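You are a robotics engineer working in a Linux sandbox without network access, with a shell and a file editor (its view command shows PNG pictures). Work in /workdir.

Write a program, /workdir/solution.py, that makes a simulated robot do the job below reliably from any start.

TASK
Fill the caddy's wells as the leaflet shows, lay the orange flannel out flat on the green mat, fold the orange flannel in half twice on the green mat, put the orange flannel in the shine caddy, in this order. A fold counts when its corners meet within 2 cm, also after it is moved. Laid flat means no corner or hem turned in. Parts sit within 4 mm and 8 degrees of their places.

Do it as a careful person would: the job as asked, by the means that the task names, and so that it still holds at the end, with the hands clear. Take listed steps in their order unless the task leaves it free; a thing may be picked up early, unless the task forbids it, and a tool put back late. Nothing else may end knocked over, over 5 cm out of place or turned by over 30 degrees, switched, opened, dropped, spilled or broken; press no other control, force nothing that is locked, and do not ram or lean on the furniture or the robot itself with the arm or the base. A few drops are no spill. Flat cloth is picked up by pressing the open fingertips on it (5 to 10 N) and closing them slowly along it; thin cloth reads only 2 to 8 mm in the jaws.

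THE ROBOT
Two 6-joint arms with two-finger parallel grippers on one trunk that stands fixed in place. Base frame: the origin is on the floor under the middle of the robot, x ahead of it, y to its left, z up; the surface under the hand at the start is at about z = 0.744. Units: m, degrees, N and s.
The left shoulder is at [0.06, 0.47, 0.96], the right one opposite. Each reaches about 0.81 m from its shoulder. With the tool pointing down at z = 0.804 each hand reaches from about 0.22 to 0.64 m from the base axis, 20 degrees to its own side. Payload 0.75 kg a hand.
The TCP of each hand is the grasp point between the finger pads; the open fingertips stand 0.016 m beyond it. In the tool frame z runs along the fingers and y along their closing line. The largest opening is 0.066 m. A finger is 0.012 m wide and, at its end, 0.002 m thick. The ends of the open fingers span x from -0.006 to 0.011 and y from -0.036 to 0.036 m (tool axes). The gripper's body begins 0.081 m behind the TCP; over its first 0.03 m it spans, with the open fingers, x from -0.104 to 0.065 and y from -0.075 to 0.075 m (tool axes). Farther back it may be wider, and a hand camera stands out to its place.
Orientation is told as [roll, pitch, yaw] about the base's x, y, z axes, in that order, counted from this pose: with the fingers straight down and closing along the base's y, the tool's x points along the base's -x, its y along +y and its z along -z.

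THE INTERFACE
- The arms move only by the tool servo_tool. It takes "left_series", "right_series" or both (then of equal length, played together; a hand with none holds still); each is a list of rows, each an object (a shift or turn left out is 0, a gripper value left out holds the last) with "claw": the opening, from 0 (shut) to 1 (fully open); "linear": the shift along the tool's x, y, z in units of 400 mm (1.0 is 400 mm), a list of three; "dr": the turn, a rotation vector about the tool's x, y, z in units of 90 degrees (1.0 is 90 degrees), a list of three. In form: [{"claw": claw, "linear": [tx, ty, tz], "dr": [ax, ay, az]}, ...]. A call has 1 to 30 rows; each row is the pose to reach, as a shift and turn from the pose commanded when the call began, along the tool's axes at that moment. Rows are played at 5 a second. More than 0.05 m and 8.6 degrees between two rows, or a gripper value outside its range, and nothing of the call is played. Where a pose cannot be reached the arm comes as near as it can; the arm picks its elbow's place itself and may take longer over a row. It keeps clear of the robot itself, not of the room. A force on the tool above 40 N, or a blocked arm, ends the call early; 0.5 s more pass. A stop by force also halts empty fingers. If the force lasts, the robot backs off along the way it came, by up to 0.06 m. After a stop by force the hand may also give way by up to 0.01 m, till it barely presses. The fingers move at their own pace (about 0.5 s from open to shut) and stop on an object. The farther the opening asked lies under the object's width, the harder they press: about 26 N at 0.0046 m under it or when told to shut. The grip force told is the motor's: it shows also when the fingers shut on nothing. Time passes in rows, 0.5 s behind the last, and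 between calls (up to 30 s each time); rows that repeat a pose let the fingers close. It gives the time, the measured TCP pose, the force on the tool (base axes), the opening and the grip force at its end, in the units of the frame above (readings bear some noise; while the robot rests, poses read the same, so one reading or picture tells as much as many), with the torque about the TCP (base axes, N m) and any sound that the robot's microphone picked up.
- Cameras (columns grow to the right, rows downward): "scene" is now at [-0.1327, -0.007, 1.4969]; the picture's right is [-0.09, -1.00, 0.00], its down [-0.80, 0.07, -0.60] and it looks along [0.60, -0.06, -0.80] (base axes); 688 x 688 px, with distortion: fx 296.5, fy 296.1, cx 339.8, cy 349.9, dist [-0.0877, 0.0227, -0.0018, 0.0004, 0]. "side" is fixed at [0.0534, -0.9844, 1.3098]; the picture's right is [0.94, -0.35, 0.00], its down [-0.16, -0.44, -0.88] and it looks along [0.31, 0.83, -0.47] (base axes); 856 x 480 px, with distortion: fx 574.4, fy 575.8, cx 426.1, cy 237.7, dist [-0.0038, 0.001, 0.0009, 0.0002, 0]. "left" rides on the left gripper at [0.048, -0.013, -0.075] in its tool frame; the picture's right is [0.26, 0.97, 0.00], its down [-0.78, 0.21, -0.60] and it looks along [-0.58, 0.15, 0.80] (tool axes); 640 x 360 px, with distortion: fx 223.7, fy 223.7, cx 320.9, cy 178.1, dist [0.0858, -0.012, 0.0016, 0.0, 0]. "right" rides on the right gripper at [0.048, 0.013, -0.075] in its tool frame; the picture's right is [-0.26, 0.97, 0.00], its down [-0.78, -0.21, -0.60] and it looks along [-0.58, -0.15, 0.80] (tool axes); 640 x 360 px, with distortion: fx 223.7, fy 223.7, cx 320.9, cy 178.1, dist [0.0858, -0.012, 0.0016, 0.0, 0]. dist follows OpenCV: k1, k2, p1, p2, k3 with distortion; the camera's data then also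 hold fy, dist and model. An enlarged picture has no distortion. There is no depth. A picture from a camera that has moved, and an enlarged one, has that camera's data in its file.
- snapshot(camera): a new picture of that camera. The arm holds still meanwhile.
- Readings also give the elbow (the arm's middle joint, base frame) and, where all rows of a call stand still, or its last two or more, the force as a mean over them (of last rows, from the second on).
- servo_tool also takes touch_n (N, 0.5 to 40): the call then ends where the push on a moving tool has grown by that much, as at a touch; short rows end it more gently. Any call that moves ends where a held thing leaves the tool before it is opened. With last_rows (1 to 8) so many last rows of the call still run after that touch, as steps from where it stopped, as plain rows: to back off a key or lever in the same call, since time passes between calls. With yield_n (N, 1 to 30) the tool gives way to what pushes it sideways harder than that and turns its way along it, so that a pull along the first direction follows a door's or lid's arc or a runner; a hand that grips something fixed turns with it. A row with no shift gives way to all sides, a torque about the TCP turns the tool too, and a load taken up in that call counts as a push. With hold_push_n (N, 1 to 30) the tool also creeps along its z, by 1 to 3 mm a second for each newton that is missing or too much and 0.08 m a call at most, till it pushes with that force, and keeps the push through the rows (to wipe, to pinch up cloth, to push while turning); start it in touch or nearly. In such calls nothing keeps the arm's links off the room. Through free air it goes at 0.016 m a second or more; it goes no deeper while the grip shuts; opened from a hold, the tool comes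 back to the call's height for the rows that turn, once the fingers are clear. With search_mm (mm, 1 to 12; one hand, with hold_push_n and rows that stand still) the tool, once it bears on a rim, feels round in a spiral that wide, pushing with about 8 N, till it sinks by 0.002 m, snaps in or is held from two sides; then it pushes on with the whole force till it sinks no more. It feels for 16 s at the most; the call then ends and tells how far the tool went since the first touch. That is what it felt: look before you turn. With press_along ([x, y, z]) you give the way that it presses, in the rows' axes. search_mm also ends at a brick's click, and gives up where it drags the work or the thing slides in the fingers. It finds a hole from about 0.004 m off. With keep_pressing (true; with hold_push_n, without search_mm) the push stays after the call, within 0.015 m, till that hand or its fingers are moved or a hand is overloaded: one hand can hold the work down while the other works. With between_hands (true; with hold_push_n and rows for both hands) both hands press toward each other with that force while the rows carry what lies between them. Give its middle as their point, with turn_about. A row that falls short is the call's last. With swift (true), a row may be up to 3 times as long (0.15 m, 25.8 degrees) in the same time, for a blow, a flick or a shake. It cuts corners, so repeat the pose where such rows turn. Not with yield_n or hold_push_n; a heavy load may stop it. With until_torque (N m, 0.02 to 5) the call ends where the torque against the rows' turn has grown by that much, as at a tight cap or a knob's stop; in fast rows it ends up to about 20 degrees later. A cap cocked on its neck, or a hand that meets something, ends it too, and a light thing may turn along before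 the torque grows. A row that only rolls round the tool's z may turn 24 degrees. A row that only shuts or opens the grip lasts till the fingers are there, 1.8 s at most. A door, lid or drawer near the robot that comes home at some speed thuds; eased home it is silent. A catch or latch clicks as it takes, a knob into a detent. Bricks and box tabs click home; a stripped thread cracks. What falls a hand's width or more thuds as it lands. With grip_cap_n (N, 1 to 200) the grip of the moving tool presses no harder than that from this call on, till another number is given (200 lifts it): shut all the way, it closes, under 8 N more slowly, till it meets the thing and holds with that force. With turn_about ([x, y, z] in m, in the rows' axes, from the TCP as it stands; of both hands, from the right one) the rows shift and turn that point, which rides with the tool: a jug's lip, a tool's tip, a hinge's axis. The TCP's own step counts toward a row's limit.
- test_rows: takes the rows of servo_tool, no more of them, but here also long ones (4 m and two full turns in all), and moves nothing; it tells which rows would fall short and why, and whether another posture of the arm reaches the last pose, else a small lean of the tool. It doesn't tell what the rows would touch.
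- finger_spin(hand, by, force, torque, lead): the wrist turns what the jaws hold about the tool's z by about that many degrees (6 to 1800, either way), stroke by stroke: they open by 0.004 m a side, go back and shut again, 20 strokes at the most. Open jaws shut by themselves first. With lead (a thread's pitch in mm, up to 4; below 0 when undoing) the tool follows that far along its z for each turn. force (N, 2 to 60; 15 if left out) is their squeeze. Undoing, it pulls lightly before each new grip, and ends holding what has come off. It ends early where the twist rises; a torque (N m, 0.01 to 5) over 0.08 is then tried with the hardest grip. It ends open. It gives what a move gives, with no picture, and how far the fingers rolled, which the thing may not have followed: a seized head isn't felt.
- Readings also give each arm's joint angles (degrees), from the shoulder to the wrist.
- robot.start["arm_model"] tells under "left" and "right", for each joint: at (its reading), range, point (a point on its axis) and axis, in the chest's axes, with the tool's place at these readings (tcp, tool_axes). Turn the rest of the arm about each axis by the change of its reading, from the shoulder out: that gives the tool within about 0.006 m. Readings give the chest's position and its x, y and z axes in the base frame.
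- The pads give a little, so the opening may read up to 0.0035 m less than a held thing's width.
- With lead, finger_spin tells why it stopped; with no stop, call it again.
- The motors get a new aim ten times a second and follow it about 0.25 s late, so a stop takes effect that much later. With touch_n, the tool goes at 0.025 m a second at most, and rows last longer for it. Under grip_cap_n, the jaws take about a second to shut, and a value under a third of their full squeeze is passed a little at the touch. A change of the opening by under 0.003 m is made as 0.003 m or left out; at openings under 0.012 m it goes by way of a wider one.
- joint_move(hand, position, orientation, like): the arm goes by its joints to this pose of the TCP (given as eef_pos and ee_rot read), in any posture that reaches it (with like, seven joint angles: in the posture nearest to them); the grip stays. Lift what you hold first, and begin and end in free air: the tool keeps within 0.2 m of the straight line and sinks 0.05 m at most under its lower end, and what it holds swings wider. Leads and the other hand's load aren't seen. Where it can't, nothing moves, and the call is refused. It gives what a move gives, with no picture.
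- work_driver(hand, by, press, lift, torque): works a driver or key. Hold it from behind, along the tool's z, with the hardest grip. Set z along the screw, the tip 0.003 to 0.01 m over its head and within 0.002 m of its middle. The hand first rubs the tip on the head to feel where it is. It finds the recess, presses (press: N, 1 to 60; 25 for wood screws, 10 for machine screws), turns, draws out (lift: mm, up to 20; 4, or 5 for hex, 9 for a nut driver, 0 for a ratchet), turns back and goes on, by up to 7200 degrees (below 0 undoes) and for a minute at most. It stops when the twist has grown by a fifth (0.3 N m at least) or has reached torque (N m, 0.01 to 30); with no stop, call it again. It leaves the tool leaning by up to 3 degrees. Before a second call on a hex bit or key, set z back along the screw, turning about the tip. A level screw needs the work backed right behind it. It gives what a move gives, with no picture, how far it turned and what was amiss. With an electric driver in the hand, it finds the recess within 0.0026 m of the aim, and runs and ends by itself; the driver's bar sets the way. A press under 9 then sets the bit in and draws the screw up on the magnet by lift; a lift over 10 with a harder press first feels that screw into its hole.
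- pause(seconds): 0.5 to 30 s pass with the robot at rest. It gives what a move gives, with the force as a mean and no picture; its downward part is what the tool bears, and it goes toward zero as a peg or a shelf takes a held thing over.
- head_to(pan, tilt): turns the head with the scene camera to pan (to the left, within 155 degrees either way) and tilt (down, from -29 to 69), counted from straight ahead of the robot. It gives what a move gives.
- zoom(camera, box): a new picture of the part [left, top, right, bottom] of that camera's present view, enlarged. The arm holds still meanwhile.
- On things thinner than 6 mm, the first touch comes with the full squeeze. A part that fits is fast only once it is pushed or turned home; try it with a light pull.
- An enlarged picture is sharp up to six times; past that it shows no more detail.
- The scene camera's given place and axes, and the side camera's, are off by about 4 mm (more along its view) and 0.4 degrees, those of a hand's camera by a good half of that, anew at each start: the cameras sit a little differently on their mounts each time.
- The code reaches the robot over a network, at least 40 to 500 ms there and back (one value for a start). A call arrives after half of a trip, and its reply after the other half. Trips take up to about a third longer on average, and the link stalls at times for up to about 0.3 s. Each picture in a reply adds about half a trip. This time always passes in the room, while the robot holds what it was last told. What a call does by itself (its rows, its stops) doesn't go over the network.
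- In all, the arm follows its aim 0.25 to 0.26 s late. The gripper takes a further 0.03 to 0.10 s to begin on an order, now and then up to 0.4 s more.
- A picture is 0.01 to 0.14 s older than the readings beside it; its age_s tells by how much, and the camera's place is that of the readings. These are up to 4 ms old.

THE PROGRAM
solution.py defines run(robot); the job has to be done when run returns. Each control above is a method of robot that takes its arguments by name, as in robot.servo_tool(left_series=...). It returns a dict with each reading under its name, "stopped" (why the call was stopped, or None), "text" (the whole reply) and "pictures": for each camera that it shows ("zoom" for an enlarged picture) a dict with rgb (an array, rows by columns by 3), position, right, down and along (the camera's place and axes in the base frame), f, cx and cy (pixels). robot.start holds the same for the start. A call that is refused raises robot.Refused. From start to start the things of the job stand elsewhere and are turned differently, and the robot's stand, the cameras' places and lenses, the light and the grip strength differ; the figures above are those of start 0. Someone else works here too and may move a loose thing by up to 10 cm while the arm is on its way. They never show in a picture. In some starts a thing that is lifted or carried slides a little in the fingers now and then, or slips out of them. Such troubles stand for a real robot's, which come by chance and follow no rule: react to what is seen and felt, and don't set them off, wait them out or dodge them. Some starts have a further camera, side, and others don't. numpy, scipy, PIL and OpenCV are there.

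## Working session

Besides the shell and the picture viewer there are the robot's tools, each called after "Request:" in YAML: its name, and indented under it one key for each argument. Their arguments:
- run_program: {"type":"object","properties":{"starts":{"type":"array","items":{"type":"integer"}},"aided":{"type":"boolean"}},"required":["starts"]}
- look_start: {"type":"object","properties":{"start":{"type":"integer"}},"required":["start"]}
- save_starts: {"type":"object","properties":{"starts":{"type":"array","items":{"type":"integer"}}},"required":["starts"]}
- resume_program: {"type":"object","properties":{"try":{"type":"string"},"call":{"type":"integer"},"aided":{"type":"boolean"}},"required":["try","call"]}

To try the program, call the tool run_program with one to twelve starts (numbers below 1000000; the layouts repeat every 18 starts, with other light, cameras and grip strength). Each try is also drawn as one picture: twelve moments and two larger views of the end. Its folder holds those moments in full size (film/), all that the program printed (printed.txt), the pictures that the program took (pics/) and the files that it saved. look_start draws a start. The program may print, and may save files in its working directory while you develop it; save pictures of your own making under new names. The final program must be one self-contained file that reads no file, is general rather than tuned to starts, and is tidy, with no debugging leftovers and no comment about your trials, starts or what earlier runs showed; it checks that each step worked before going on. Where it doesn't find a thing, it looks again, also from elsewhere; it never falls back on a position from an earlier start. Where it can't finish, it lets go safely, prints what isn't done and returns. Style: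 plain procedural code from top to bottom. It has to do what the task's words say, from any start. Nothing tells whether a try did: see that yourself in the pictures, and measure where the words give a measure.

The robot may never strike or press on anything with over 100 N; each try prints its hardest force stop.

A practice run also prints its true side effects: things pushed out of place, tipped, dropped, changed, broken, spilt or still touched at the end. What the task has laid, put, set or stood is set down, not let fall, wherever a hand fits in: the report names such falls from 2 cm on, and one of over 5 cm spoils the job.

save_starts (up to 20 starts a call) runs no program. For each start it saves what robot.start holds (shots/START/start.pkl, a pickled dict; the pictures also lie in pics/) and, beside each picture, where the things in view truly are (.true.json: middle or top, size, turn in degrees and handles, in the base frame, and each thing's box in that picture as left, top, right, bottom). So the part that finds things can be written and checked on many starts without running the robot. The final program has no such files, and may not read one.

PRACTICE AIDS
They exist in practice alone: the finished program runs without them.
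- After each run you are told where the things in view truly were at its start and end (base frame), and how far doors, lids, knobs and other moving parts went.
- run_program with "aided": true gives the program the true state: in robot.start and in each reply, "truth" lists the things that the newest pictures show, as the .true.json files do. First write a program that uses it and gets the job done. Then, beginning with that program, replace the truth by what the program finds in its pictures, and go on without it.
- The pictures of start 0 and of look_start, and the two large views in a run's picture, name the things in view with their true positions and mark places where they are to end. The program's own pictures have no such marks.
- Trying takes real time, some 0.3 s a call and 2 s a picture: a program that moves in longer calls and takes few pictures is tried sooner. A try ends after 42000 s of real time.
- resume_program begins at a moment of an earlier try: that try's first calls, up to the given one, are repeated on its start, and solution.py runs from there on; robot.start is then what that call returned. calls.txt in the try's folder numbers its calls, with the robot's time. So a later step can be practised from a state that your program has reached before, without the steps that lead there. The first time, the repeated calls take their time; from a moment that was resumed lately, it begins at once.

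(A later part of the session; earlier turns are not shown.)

```bash
cd /workdir && cat dev/10_*.py dev/20_*.py; ls dev/[0-9]*
```

```text
"""Fills the shine caddy, lays the flannel flat, folds it twice and puts it in the caddy."""
import itertools
import math

import cv2
import numpy as np
from scipy.ndimage import gaussian_filter1d, maximum_filter1d
from scipy.optimize import least_squares
from scipy.spatial.transform import Rotation

# ---------------------------------------------------------------- the robot

HANDS = ("left", "right")
SIDE = {"left": 1.0, "right": -1.0}
SHOULDER = {hand: np.array([0.06, 0.47 * SIDE[hand], 0.96]) for hand in HANDS}
UPPER_ARM, FOREARM, WRIST_TO_TCP = 0.3058, 0.300, 0.1997
TIP = 0.016  # the fingertips beyond the TCP
FULL_OPENING = 0.066
JOINT_LOW = np.radians([-170, -85, 14, -150, 12, -165])
JOINT_HIGH = np.radians([170, 79.5, 160, 150, 120, 165])
JOINT_FRICTION = np.array([0.0031, 0.0139, 0.0120, 0.0032, 0.0041, 0.0071])  # rad of command lost to friction
JOINT_SOFTNESS = np.array([0.0, 0.029, 0.030, 0.045, 0.045, 0.056])  # rad of sag per unit of gravity load
PLATFORM_X, PLATFORM_Z = 0.18, 0.83  # front edge and top of the robot's stand
UP = np.array([0.0, 0.0, 1.0])
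FINGERS_DOWN = np.diag([-1.0, 1.0, -1.0])

# What the program knows: the robot, its last readings, its calibration and the places of things.
state = {}


class Trouble(Exception):
    """A step could not be done."""


# ---------------------------------------------------------------- geometry

def unit(v):
    return v / max(np.linalg.norm(v), 1e-12)


def turn(vector):
    return Rotation.from_rotvec(vector).as_matrix()


def turn_between(start, end):
    """The rotation vector, in base axes, that takes one set of axes to another."""
    return Rotation.from_matrix(end @ start.T).as_rotvec()


def at_height(point, z):
    return np.array([point[0], point[1], z])


def heading(angle):
    return np.array([math.cos(angle), math.sin(angle), 0.0])


def bearing(vector):
    return math.atan2(vector[1], vector[0])


def wrapped(angle, period=2 * math.pi):
    return (angle + period / 2) % period - period / 2


def from_frame(frame, points):
    """Base coordinates of points given in a level frame (x, y, yaw)."""
    return np.asarray(points, float) @ turn(UP * frame[2]).T + [frame[0], frame[1], 0.0]


def to_frame(frame, points):
    return (np.asarray(points, float) - [frame[0], frame[1], 0.0]) @ turn(UP * frame[2])


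# ---------------------------------------------------------------- kinematics

def joints_of(hand, position, axes):
    """The six joint angles that give a TCP pose, with the elbow up."""
    reach = position - WRIST_TO_TCP * axes[:, 2] - SHOULDER[hand]
    out, length = unit(at_height(reach, 0.0)), np.linalg.norm(reach)
    across = np.array([-out[1], out[0], 0.0])
    cosine = (UPPER_ARM ** 2 + length ** 2 - FOREARM ** 2) / (2 * UPPER_ARM * length)
    rise = math.atan2(reach[2], reach @ out) + math.acos(min(cosine, 1.0))
    forearm = unit(reach - UPPER_ARM * (math.cos(rise) * out + math.sin(rise) * UP))
    hinge = unit(np.cross(forearm, axes[:, 2]))
    return np.array([
        bearing(out), math.pi / 2 - rise, rise - math.atan2(forearm[2], forearm @ out),
        math.atan2(np.cross(across, hinge) @ forearm, across @ hinge),
        math.acos(np.clip(forearm @ axes[:, 2], -1, 1)),
        math.atan2(np.cross(hinge, axes[:, 1]) @ axes[:, 2], hinge @ axes[:, 1])])


def arm_shape(hand, q):
    """Elbow, wrist, wrist hinge axis and tool axes for six joint angles."""
    out = heading(q[0])
    across = np.array([-out[1], out[0], 0.0])
    elbow = SHOULDER[hand] + UPPER_ARM * (math.sin(q[1]) * out + math.cos(q[1]) * UP)
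    forearm = math.sin(q[1] + q[2]) * out + math.cos(q[1] + q[2]) * UP
    hinge = math.cos(q[3]) * across + math.sin(q[3]) * np.cross(forearm, across)
    z = math.cos(q[4]) * forearm + math.sin(q[4]) * np.cross(hinge, forearm)
    y = math.cos(q[5]) * hinge + math.sin(q[5]) * np.cross(z, hinge)
    return elbow, elbow + FOREARM * forearm, hinge, np.array([np.cross(y, z), y, z]).T


def pose_of(hand, q):
    _, wrist, _, axes = arm_shape(hand, q)
    return wrist + WRIST_TO_TCP * axes[:, 2], axes


def gravity_load(hand, q):
    """The pull of the arm's weight on each joint, as a lever length."""
    elbow, wrist, hinge, axes = arm_shape(hand, q)
    tcp = wrist + WRIST_TO_TCP * axes[:, 2]
    out, shoulder = heading(q[0]), SHOULDER[hand]
    hand_moment = np.cross(tcp - wrist - 0.04 * axes[:, 0], -UP)
    return np.array([0.0, (elbow + tcp - 2 * shoulder) @ out, (0.7 * wrist + 0.3 * tcp - elbow) @ out,
                     hand_moment @ unit(wrist - elbow), hand_moment @ hinge, hand_moment @ axes[:, 2]])


def joint_error(hand, q, errors):
    """How far the joints truly stand beyond their readings."""
    load = gravity_load(hand, q)
    return errors[:6] + errors[6:12] * load + errors[12:18] * np.tanh(load / 0.01)


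def true_pose(hand, q, errors):
    position, axes = pose_of(hand, q + joint_error(hand, q, errors))
    return position + errors[18:21] + axes @ errors[21:24], axes


def readings_for(hand, position, axes):
    """The joint readings at which the tool truly has this pose."""
    errors = state["errors"][hand]
    q = joints_of(hand, position - errors[18:21] - axes @ errors[21:24], axes)
    return q - joint_error(hand, q - errors[:6], errors)


def within_reach(hand, position, axes):
    q = readings_for(hand, position, axes)
    return bool(np.all(q > JOINT_LOW) and np.all(q < JOINT_HIGH))


def tool_axes(facing, lean=np.zeros(3)):
    """Fingers down with the camera looking along a bearing, then the tips swung toward lean (rad)."""
    return turn(np.cross(lean, UP)) @ turn(UP * facing) @ FINGERS_DOWN


def attitude(axes):
    """The facing and the lean of these tool axes."""
    lean = math.acos(min(-axes[2, 2], 1.0)) * unit(at_height(axes[:, 2], 0.0))
    return bearing(turn(np.cross(UP, lean)) @ -axes[:, 0]), lean


def outward(hand, position):
    return unit(at_height(position - SHOULDER[hand], 0.0))


# ---------------------------------------------------------------- moving

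def command(name, **arguments):
    reply = getattr(state["robot"], name)(**arguments)
    if "left_eef_pos" in reply:
        state["readings"] = reply
    return reply


def read_pose(hand):
    readings = state["readings"]
    axes = Rotation.from_euler("xyz", readings[hand + "_ee_rot"], degrees=True).as_matrix() @ FINGERS_DOWN
    return np.array(readings[hand + "_eef_pos"]), axes


def read_joints(hand):
    return joints_of(hand, *read_pose(hand))


def hand_pose(hand):
    """Where the tool truly is."""
    return true_pose(hand, read_joints(hand), state["errors"][hand])


def opening(hand):
    return state["readings"][hand + "_grip_width"]


def motor_aim(hand, q, going):
    """The pose to command so that the soft joints, going this way, come to rest at readings q."""
    return pose_of(hand, q - JOINT_SOFTNESS * gravity_load(hand, q) + JOINT_FRICTION * going + state["trim"][hand])


def play(aims, claws=None, **options):
    """Plays lists of commanded poses, for one hand or both, in one call."""
    series = {}
    for hand, poses in aims.items():
        origin, frame = state["aim"][hand]
        rows = [{"linear": (frame.T @ (position - origin) / 0.4).tolist(),
                 "dr": (frame.T @ turn_between(frame, axes) / (math.pi / 2)).tolist()} for position, axes in poses]
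        for row, claw in zip(rows, (claws or {}).get(hand, [])):
            row["claw"] = float(np.clip(claw, 0.0, 1.0))
        series[hand + "_series"] = rows
    reply = command("servo_tool", **series, **options)
    for hand, poses in aims.items():
        state["aim"][hand] = poses[-1]
        if reply["stopped"] or hand + " hand out of reach" in reply["text"]:
            take_stock(hand)
    return reply


def take_stock(hand):
    """Takes the pose that the readings tell as the goal, after a call that ended at a place of its own."""
    state["goal"][hand] = hand_pose(hand)
    state["going"][hand] = np.zeros(6)
    state["aim"][hand] = motor_aim(hand, read_joints(hand), 0.0)


def blend(hand, start, end, share, swing):
    """A pose between two others: on the straight line, or swinging round the shoulder.

    The wrist rolls the way that its range allows, which is not always the shorter one."""
    first, last = start[0] - SHOULDER[hand], end[0] - SHOULDER[hand]
    angle = wrapped(bearing(last) - bearing(first))
    (facing, lean), (end_facing, end_lean) = attitude(start[1]), attitude(end[1])
    roll = wrapped(end_facing - bearing(last)) - wrapped(facing - bearing(first))
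    swung, whole = turn(UP * angle * share * swing), turn(-UP * angle * swing)
    return (SHOULDER[hand] + swung @ (first + share * (whole @ last - first)),
            tool_axes(facing + share * (angle + roll), swung @ (lean + share * (whole @ end_lean - lean))))


def follow(paths, step=0.03, swing=False, jaws=None, **options):
    """Takes the hands together through lists of true poses, at most step metres a row.

    With jaws, their opening changes evenly to that width on the way."""
    aims = {hand: [] for hand in paths}
    for leg in range(len(next(iter(paths.values())))):
        ends = {hand: (state["goal"][hand], path[leg]) for hand, path in paths.items()}
        count = 1
        for hand, (start, end) in ends.items():
            middle = blend(hand, start, end, 0.5, swing)
            for a, b in ((start, middle), (middle, end)):
                count = max(count, math.ceil(2 * np.linalg.norm(b[0] - a[0]) / step - 1e-6),
                            math.ceil(2 * np.linalg.norm(turn_between(a[1], b[1])) / 0.11))
        for hand, (start, end) in ends.items():
            last = readings_for(hand, *start)
            for row in range(1, count + 1):
                q = readings_for(hand, *blend(hand, start, end, row / count, swing))
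                state["going"][hand] = np.clip(state["going"][hand] + (q - last) / 0.002, -1, 1)
                aims[hand].append(motor_aim(hand, q, state["going"][hand]))
                last = q
            state["goal"][hand] = end
    aims = short_rows(aims)
    rows = len(next(iter(aims.values())))
    claws = {} if jaws is None else {hand: claw_ramp(hand, jaws, rows) for hand in aims}
    for first in range(0, rows, 30):
        reply = play({hand: poses[first:first + 30] for hand, poses in aims.items()},
                     {hand: ramp[first:first + 30] for hand, ramp in claws.items()}, **options)
        if reply["stopped"]:
            break
    return reply


def claw_ramp(hand, width, rows):
    return np.linspace(opening(hand), width, rows + 1)[1:] / FULL_OPENING


def short_rows(aims):
    """Splits the rows that would be too long to be played."""
    split = {hand: [] for hand in aims}
    for row in range(len(next(iter(aims.values())))):
        ends = {hand: (poses[row - 1] if row else state["aim"][hand], poses[row]) for hand, poses in aims.items()}
        count = math.ceil(max(max(np.linalg.norm(b[0] - a[0]) / 0.049, np.linalg.norm(turn_between(a[1], b[1])) / 0.147,
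                                  1.0) for a, b in ends.values()))
        for hand, (start, end) in ends.items():
            split[hand] += [blend(hand, start, end, (k + 1) / count, False) for k in range(count)]
    return split


def move(hand, position, axes=None, **options):
    return follow({hand: [(position, state["goal"][hand][1] if axes is None else axes)]}, **options)


def settle(hands, tolerance=0.001, tries=4):
    """Nudges the joints until the hands rest at their goals."""
    for _ in range(tries):
        aims = {}
        for hand in hands:
            if np.linalg.norm(hand_pose(hand)[0] - state["goal"][hand][0]) > tolerance:
                wanted = readings_for(hand, *state["goal"][hand])
                miss = wanted - read_joints(hand)
                miss[np.abs(miss) < 0.0006] = 0.0
                reverse = miss * state["going"][hand] < 0
                state["trim"][hand] = np.clip(state["trim"][hand] + np.where(reverse, 0.5, 1.0) * miss, -0.04, 0.04)
                state["going"][hand] = np.where(miss != 0, np.sign(miss) * np.where(reverse, 0.7, 1.0),
                                                state["going"][hand])
                aims[hand] = [motor_aim(hand, wanted, state["going"][hand])]
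        if not aims:
            break
        play(short_rows(aims))


def set_jaws(widths, rows=1, **options):
    """Opens or closes the jaws of some hands to the given widths, over so many rows."""
    claws = {hand: claw_ramp(hand, width, rows) for hand, width in widths.items()}
    return play({hand: [state["aim"][hand]] * rows for hand in widths}, claws, **options)


def reset_aim(hand):
    """Commands the present goal outright, so that the commanded pose is known again. Only in free air."""
    state["trim"][hand] = np.zeros(6)
    position, axes = motor_aim(hand, readings_for(hand, *state["goal"][hand]), state["going"][hand])
    angles = Rotation.from_matrix(axes @ FINGERS_DOWN).as_euler("xyz", degrees=True)
    try:
        command("joint_move", hand=hand, position=position.tolist(), orientation=angles.tolist(),
                like=state["readings"][hand + "_joint angles"])
        state["aim"][hand] = (position, axes)
    except state["robot"].Refused:
        take_stock(hand)


def park(hands):
    """Lifts the hands and swings them aside, out of the scene camera's view of the bench."""
    paths = {}
    for hand in hands:
        position, axes = state["goal"][hand]
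        out = outward(hand, position)
        span = min((position - SHOULDER[hand]) @ out, 0.4)
        facing = math.radians(35) * SIDE[hand]
        rest = at_height(SHOULDER[hand] + 0.27 * heading(facing), 1.06)
        if np.linalg.norm(position - rest) > 0.08:
            paths[hand] = [(at_height(SHOULDER[hand] + span * out, 1.0), tool_axes(bearing(out))),
                           (rest, tool_axes(facing))]
    if paths:
        follow(paths, step=0.04, swing=True)


# ---------------------------------------------------------------- cameras

def camera_axes(view):
    return np.array([view["right"], view["down"], view["along"]]).T


def placed(view, position, axes):
    return dict(view, position=position, right=axes[:, 0], down=axes[:, 1], along=axes[:, 2])


def project(view, points):
    local = (np.asarray(points, float) - view["position"]) @ camera_axes(view)
    depth = np.maximum(local[..., 2], 1e-3)
    x, y = np.clip(local[..., 0] / depth, -2, 2), np.clip(local[..., 1] / depth, -2, 2)
    k1, k2, p1, p2, k3 = view.get("dist", np.zeros(5))
    r2 = x * x + y * y
    scale = 1 + r2 * (k1 + r2 * (k2 + r2 * k3))
    u = x * scale + 2 * p1 * x * y + p2 * (r2 + 2 * x * x)
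    v = y * scale + p1 * (r2 + 2 * y * y) + 2 * p2 * x * y
    return np.stack([view["f"] * u + view["cx"], view.get("fy", view["f"]) * v + view["cy"]], -1)


def sight_lines(view, pixels):
    matrix = np.array([[view["f"], 0, view["cx"]], [0, view.get("fy", view["f"]), view["cy"]], [0, 0, 1]])
    flat = cv2.undistortPoints(np.array(pixels, float).reshape(-1, 1, 2), matrix,
< truncated lines 360-511 >
...arange(-30, 31, 2)):
        offsets = level_grid((-70 * cell,) * 2, (70.5 * cell,) * 2, cell, 0.0)
        beyond = (np.abs(to_frame((0, 0, yaw), offsets)[..., :2]) - CADDY_HALF - (0.011, 0.008)).max(-1)
        pattern = (-np.sign(beyond) * (np.abs(beyond) < 0.015)).astype(np.float32)
        scores = cv2.filter2D(wood, -1, pattern / np.abs(pattern).sum(), borderType=cv2.BORDER_CONSTANT)
        scores *= np.linalg.norm(grid[..., :2] - mat[:2], axis=-1) < 0.47
        if scores.max() > best:
            best, found = scores.max(), np.r_[grid.reshape(-1, 3)[scores.argmax(), :2], yaw]
    return found


def box_outline(view, frame, half, top, count):
    """Points and outward normals, in its frame, along the outline that a low box shows against the bench."""
    eye = to_frame(frame, view["position"])
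    points, normals = [], []
    for axis, sign in ((0, 1), (0, -1), (1, 1), (1, -1)):
        side = np.zeros((count, 3))
        side[:, axis] = sign * half[axis]
        side[:, 1 - axis] = np.linspace(-0.94, 0.94, count) * half[1 - axis]
        side[:, 2] = BENCH_Z if sign * eye[axis] > half[axis] else top(side)
        points.append(side)
        normals.append(np.tile(sign * np.eye(3)[axis], (count, 1)))
    return np.concatenate(points), np.concatenate(normals)


def ring(radius, count):
    normals = np.array([heading(angle) for angle in np.linspace(0, 2 * math.pi, count, endpoint=False)])
    return radius * normals, normals


def well_outlines(numbers):
    rings = [ring(WELL_RADII[k], 28) for k in numbers]
    return (np.concatenate([points + np.r_[WELLS[k], DECK_Z] for k, (points, _) in zip(numbers, rings)]),
            np.concatenate([normals for _, normals in rings]))


# Points that enclose a finger, in tool axes, with y counted outward from its gripping face.
FINGER = np.array([[0.0095, -0.0015, 0.017], [-0.003, -0.0015, 0.017], [0.0095, 0.004, 0.017], [0.019, 0.026, -0.030],
                   [0.027, 0.025, -0.046], [0.025, 0.026, -0.058], [0.024, -0.001, -0.050], [-0.024, -0.001, -0.056],
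                   [-0.024, 0.045, -0.060], [0.010, 0.045, -0.060]])


def free_of_fingers(view):
    """A mask of the pixels that the camera's own hand does not cover."""
    mask = np.ones(view["rgb"].shape[:2], np.float32)
    mask[:2], mask[-2:], mask[:, :2], mask[:, -2:] = 0, 0, 0, 0
    if "hand" in view:
        for sign in (1, -1):
            pixels = project(in_tool_frame(view), (FINGER + [0, view["opening"] / 2, 0]) * [1, sign, 1])
            cv2.fillConvexPoly(mask, cv2.convexHull(np.round(pixels).astype(np.int32)), 0)
    return mask


def find_edges(view, points, normals, reach, strength, free, tangents=None):
    """Searches across each outline point for its edge. Gives the points found, their pixels and pixel normals."""
    colours = view.setdefault("colours", None)
    if colours is None:
        colours = view["colours"] = log_colours(view)
    tangents = np.cross(normals, UP) if tangents is None else tangents
    pixels = project(view, points)
    along = project(view, points + 0.0005 * tangents) - pixels
    across = along[:, ::-1] * [-1, 1] / (np.linalg.norm(along, axis=1, keepdims=True) + 1e-9)
    across *= np.sign(((project(view, points + 0.0005 * normals) - pixels) * across).sum(1, keepdims=True))
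    offsets = np.arange(-reach - 2.0, reach + 2.1, 0.5)
    line = pixels[:, None] + offsets[None, :, None] * across[:, None]
    values, usable = sample(colours, line), sample(free, line) > 0.99
    usable = usable[:, :-8] & usable[:, 8:]
    scores = strength(values[:, :-8], values[:, 8:]) * usable
    steps = np.linalg.norm(np.exp(values[:, 5:-3]) - np.exp(values[:, 3:-5]), axis=-1) * (scores > 0)
    best = (steps * scores)[:, 1:-1].argmax(1) + 1
    before, peak, after = (steps[np.arange(len(points)), best + k] for k in (-1, 0, 1))
    shift = offsets[4:-4][best] + 0.25 * (before - after) / np.minimum(before - 2 * peak + after, -1e-6)
    ahead = (points - view["position"]) @ view["along"] > 0.02
    good = ahead & (np.minimum(before, after) > 0) & (peak >= np.maximum(before, after)) & usable[:, len(offsets) // 2 - 4]
    return good, (pixels + shift[:, None] * across)[good], across[good]


def edge_misses(view, points, pixels, normals):
    return ((project(view, points) - pixels) * normals).sum(1)


def mat_edges(view, frame, reach, free):
    inside = project(view, from_frame(frame, level_grid((-0.14, -0.14), (0.15, 0.15), 0.01, MAT_Z).reshape(-1, 3)))
    inside = inside[sample(free, inside) > 0.99]
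    if len(inside) < 10:
        return np.zeros((0, 3)), np.zeros((0, 2)), np.zeros((0, 2))
    mat = np.median(sample(log_colours(view), inside), axis=0)

    def strength(inner, outer):
        tint = inner - mat
        like_mat = (np.ptp(tint, axis=-1) < 0.14) & (tint[..., 0] - tint[..., 1] < 0.075) & (np.abs(tint.mean(-1)) < 0.5)
        step = outer - inner
        like_bench = (np.ptp(step, axis=-1) < 0.4) & ((outer - mat).mean(-1) < 0.95)
        return np.clip(step.mean(-1) - 0.1, 0, 0.3) * like_mat * like_bench

    points, normals = box_outline(view, frame, (MAT_HALF, MAT_HALF), lambda side: MAT_Z, 36)
    shown = from_frame(frame, points)[:, 0] > hidden_before(view)
    points, normals = points[shown], normals[shown]
    good, pixels, across = find_edges(view, from_frame(frame, points), from_frame((0, 0, frame[2]), normals), reach,
                                      strength, free)
    return points[good], pixels, across


def hidden_before(view, z=BENCH_Z):
    """What lies at this height and nearer than this x is hidden from the camera by the robot's stand."""
    eye = view["position"]
    beyond = (PLATFORM_X - eye[0]) * (PLATFORM_Z - z) / max(eye[2] - PLATFORM_Z, 0.01)
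    return PLATFORM_X + np.maximum(beyond, 0.0) + 0.012


def well_to_wood(inner, outer):
    return np.clip(outer[..., 0] - inner[..., 0] - 0.15, 0, 0.4) * (outer[..., 0] - outer[..., 2] > 0.25)


def caddy_edges(view, frame, reach, free, wells):
    def wood_to_bench(inner, outer):
        step = outer - inner
        return np.clip(step[..., 2] - step[..., 0] - 0.25, 0, 0.4) * (step[..., 2] > 0.1)

    parts = [(box_outline(view, frame, CADDY_HALF, lambda side: np.where(side[:, 0] > DECK_BACK, WALL_Z, DECK_Z), 26),
              wood_to_bench)]
    if wells:
        parts.append((well_outlines(wells), well_to_wood))
    found = []
    for (points, normals), strength in parts:
        good, pixels, across = find_edges(view, from_frame(frame, points), from_frame((0, 0, frame[2]), normals),
                                          reach, strength, free)
        found.append((points[good], pixels, across))
    return [np.concatenate(column) for column in zip(*found)]


def corners_of(frame, half, z):
    return from_frame(frame, [[a * half[0], b * half[1], z] for a, b in ((1, 1), (-1, 1), (-1, -1), (1, -1))])


def survey():
    """Finds the mat and the caddy, and from their shapes the errors of the scene camera's given place."""
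    for attempt in range(3):
        view = scene_view()
        mat = spot_mat(view)
        caddy = None if mat is None else spot_caddy(view, mat)
        if caddy is not None:
            break
        command("head_to", pan=(-12.0, 12.0, 0.0)[attempt], tilt=55.0)
    else:
        raise Trouble("the mat or the caddy was not found")
    views = [scene_zoom(corners_of(mat, (MAT_HALF + 0.03, MAT_HALF + 0.03), MAT_Z)),
             scene_zoom(corners_of(caddy, CADDY_HALF + 0.03, DECK_Z))]
    fit_survey(views, mat, caddy)


def fit_survey(views, mat, caddy):
    spread = np.r_[[0.005] * 3, [0.007] * 3]
    guess = np.r_[np.zeros(6), mat, caddy]
    for reach in (22, 10, 5, 4):
        marks = []
        for view in views:
            seen, free = corrected_scene(view, guess[:6]), free_of_fingers(view)
            marks.append((view, mat_edges(seen, guess[6:9], reach, free),
                          caddy_edges(seen, guess[9:], reach, free, range(4) if reach < 20 else ())))

        def misses(x):
            return np.concatenate([edge_misses(corrected_scene(view, x[:6]), from_frame(frame, points), pixels, normals)
                                   for view, *both in marks
                                   for frame, (points, pixels, normals) in zip((x[6:9], x[9:]), both)]
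                                  + [3 * x[:6] / spread])

        fit = least_squares(misses, guess, loss="soft_l1", f_scale=max(0.7, reach / 8), x_scale=0.005)
        guess = fit.x
    state["scene errors"], state["mat"], state["caddy"] = guess[:6], guess[6:9], guess[9:]
    return fit.fun[:-6]


def fit_caddy(view, frame, wells):
    """The frame of the caddy that fits its edges in a picture, or None."""
    for reach in (22, 10, 5, 4):
        points, pixels, normals = caddy_edges(view, frame, reach, free_of_fingers(view), wells if reach < 20 else ())
        if len(points) < 15:
            return None
        fit = least_squares(lambda x: edge_misses(view, from_frame(x, points), pixels, normals), frame, loss="soft_l1",
                            f_scale=max(0.7, reach / 8), x_scale=0.005)
        frame = fit.x
    return frame if np.sum(np.abs(fit.fun) < 1.5) > 30 else None


def find_caddy(wells):
    """Finds the caddy anew, given the numbers of its empty wells, and gives an enlarged picture of it."""
    for attempt in range(3):
        wide = scene_view()
        state["bench"], rough = bench_seen(wide), spot_caddy(wide, state["mat"])
        if rough is not None:
            view = scene_zoom(corners_of(rough, CADDY_HALF + 0.03, DECK_Z + 0.01))
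            found = fit_caddy(view, rough, wells)
            if found is not None:
                state["caddy"] = found
                return view
    raise Trouble("the caddy was not found")


# ---------------------------------------------------------------- calibrating the arms

# Poses from which each hand's camera sees the mat and the caddy: x and y from the mat's middle, z, facing, lean.
LOOKOUTS = {
    "left": [(0.03, 0.30, 0.92, -10, 0), (-0.11, 0.32, 0.93, -40, 5), (0.0, 0.15, 0.89, -100, 10),
             (-0.03, 0.12, 0.90, -70, 5), (-0.20, 0.15, 0.91, -80, 25), (0.03, -0.08, 0.92, -60, 25),
             (-0.10, -0.07, 0.95, -30, 10), (-0.11, 0.01, 0.89, 30, 30)],
    "right": [(-0.10, -0.38, 0.89, 30, -5), (0.05, -0.41, 0.91, 110, 25), (-0.14, -0.16, 0.89, 100, 0),
              (0.0, 0.0, 0.90, 110, 10), (-0.07, -0.10, 0.89, 50, 10), (-0.03, 0.02, 0.94, 10, 0),
              (-0.03, 0.0, 0.90, -35, 10), (-0.12, -0.19, 0.89, -20, 25)]}


def lookout(hand, x, y, z, facing, lean):
    position = from_frame(state["mat"], [x, y, z])
    position[0] = max(position[0], PLATFORM_X + 0.05)
    out = outward(hand, position)
    axes = tool_axes(state["mat"][2] + math.radians(facing), out * math.radians(lean))
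    for _ in range(30):
        if not within_reach(hand, position + 0.02 * out, axes):
            position = position - 0.01 * out
    return position, axes


# The outline of each open fingertip as the right hand's camera sees it, in the plane of the tips (tool x and y).
TIP_OUTLINES = ([(0.0028, 0.0454), (0.0074, 0.0333), (0.0073, 0.0319), (-0.0025, 0.0317), (-0.0161, 0.0363)],
                [(0.0030, -0.0513), (0.0073, -0.0349), (0.0073, -0.0334), (-0.0020, -0.0332), (-0.0139, -0.0410)])


def tip_edges(view, reach):
    """Edge marks on the open fingertips, which show how the camera sits on its mount."""
    def dark_to_light(inner, outer):
        return np.clip((outer - inner).mean(-1) - 0.4, 0, 0.3)

    points, normals = [], []
    for outline in TIP_OUTLINES:
        corners = np.array([[x, -y * SIDE[view["hand"]], TIP] for x, y in outline])
        inside = corners[[0, 2, 3, 4]].mean(0) + [0, 0.003 * np.sign(corners[0, 1]), 0]
        for a, b in ((0, 1), (2, 3), (3, 4)):
            normal = unit(np.cross(corners[b] - corners[a], UP))
            for share in np.linspace(0.25, 0.75, 4):
                points.append(corners[a] + share * (corners[b] - corners[a]))
                normals.append(normal * np.sign(normal @ (points[-1] - inside)))
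    points = np.array(points)
    good, pixels, across = find_edges(in_tool_frame(view), points, np.array(normals), reach, dark_to_light,
                                      np.ones(view["rgb"].shape[:2], np.float32))
    return points[good], pixels, across


# Expected sizes of: joint offsets, give under load, backlash, shift of the arm's foot, of the tool, of the camera,
# and turn of the camera.
ERROR_SPREAD = np.r_[[0.03] * 6, 1e-4, 0.01, 0.01, 0.03, 0.03, 0.03, [1e-4] * 3, [0.004] * 3, [0.004] * 3, [0.001] * 3,
                     [0.0025] * 3, [0.003] * 3]


def fit_arm(views):
    """The errors of an arm's readings, from its camera's views of the mat, the caddy and its own fingertips."""
    guess = np.zeros(30)
    for reach in (34, 22, 12, 7, 4, 3):
        marks = []
        for view in views:
            seen = corrected_hand(view, guess * ERROR_SPREAD)
            free = free_of_fingers(seen)
            mat, caddy = mat_edges(seen, state["mat"], reach, free), caddy_edges(seen, state["caddy"], reach, free,
                                                                                 range(4) if reach < 8 else ())
            marks.append((view, (np.r_[from_frame(state["mat"], mat[0]), from_frame(state["caddy"], caddy[0])],
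                                 np.r_[mat[1], caddy[1]], np.r_[mat[2], caddy[2]]), tip_edges(seen, min(reach, 9))))

        def misses(x):
            rows = [2 * x]
            for view, bench, tips in marks:
                seen = corrected_hand(view, x * ERROR_SPREAD)
                rows += [edge_misses(seen, *bench), edge_misses(in_tool_frame(seen), *tips)]
            return np.concatenate(rows)

        fit = least_squares(misses, guess, loss="soft_l1" if reach > 20 else "cauchy", f_scale=max(1.5, reach / 5),
                            ftol=1e-4, max_nfev=25)
        guess = fit.x
    return guess * ERROR_SPREAD, fit.fun[30:]


def calibrate(hand):
    """Shows the mat and the caddy to a hand's camera from several poses and learns where the hand truly is."""
    views = []
    for attempt in range(3):
        for number, (x, y, z, facing, lean) in enumerate(LOOKOUTS[hand]):
            position, axes = lookout(hand, x, y, z + 0.02 * attempt, facing + 7 * attempt, lean)
            if number == 0:
                move(hand, at_height(position, 1.0), axes, step=0.045, swing=True)
            move(hand, position, axes, step=0.04, swing=True)
            views.append(hand_view(hand))
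        errors, misses = fit_arm(views)
        if np.sum(np.abs(misses) < 1.5) > max(0.7 * len(misses), 45 * len(views)):
            state["errors"][hand] = errors
            state["goal"][hand] = hand_pose(hand)
            return
    raise Trouble(f"the {hand} hand's camera did not see the mat well enough")

dev/10_core.py
dev/20_survey.py
dev/25_hands.py
dev/30_parts.py
dev/35_flannel.py
dev/40_cloth.py
dev/50_flatten.py
dev/60_fold.py
```

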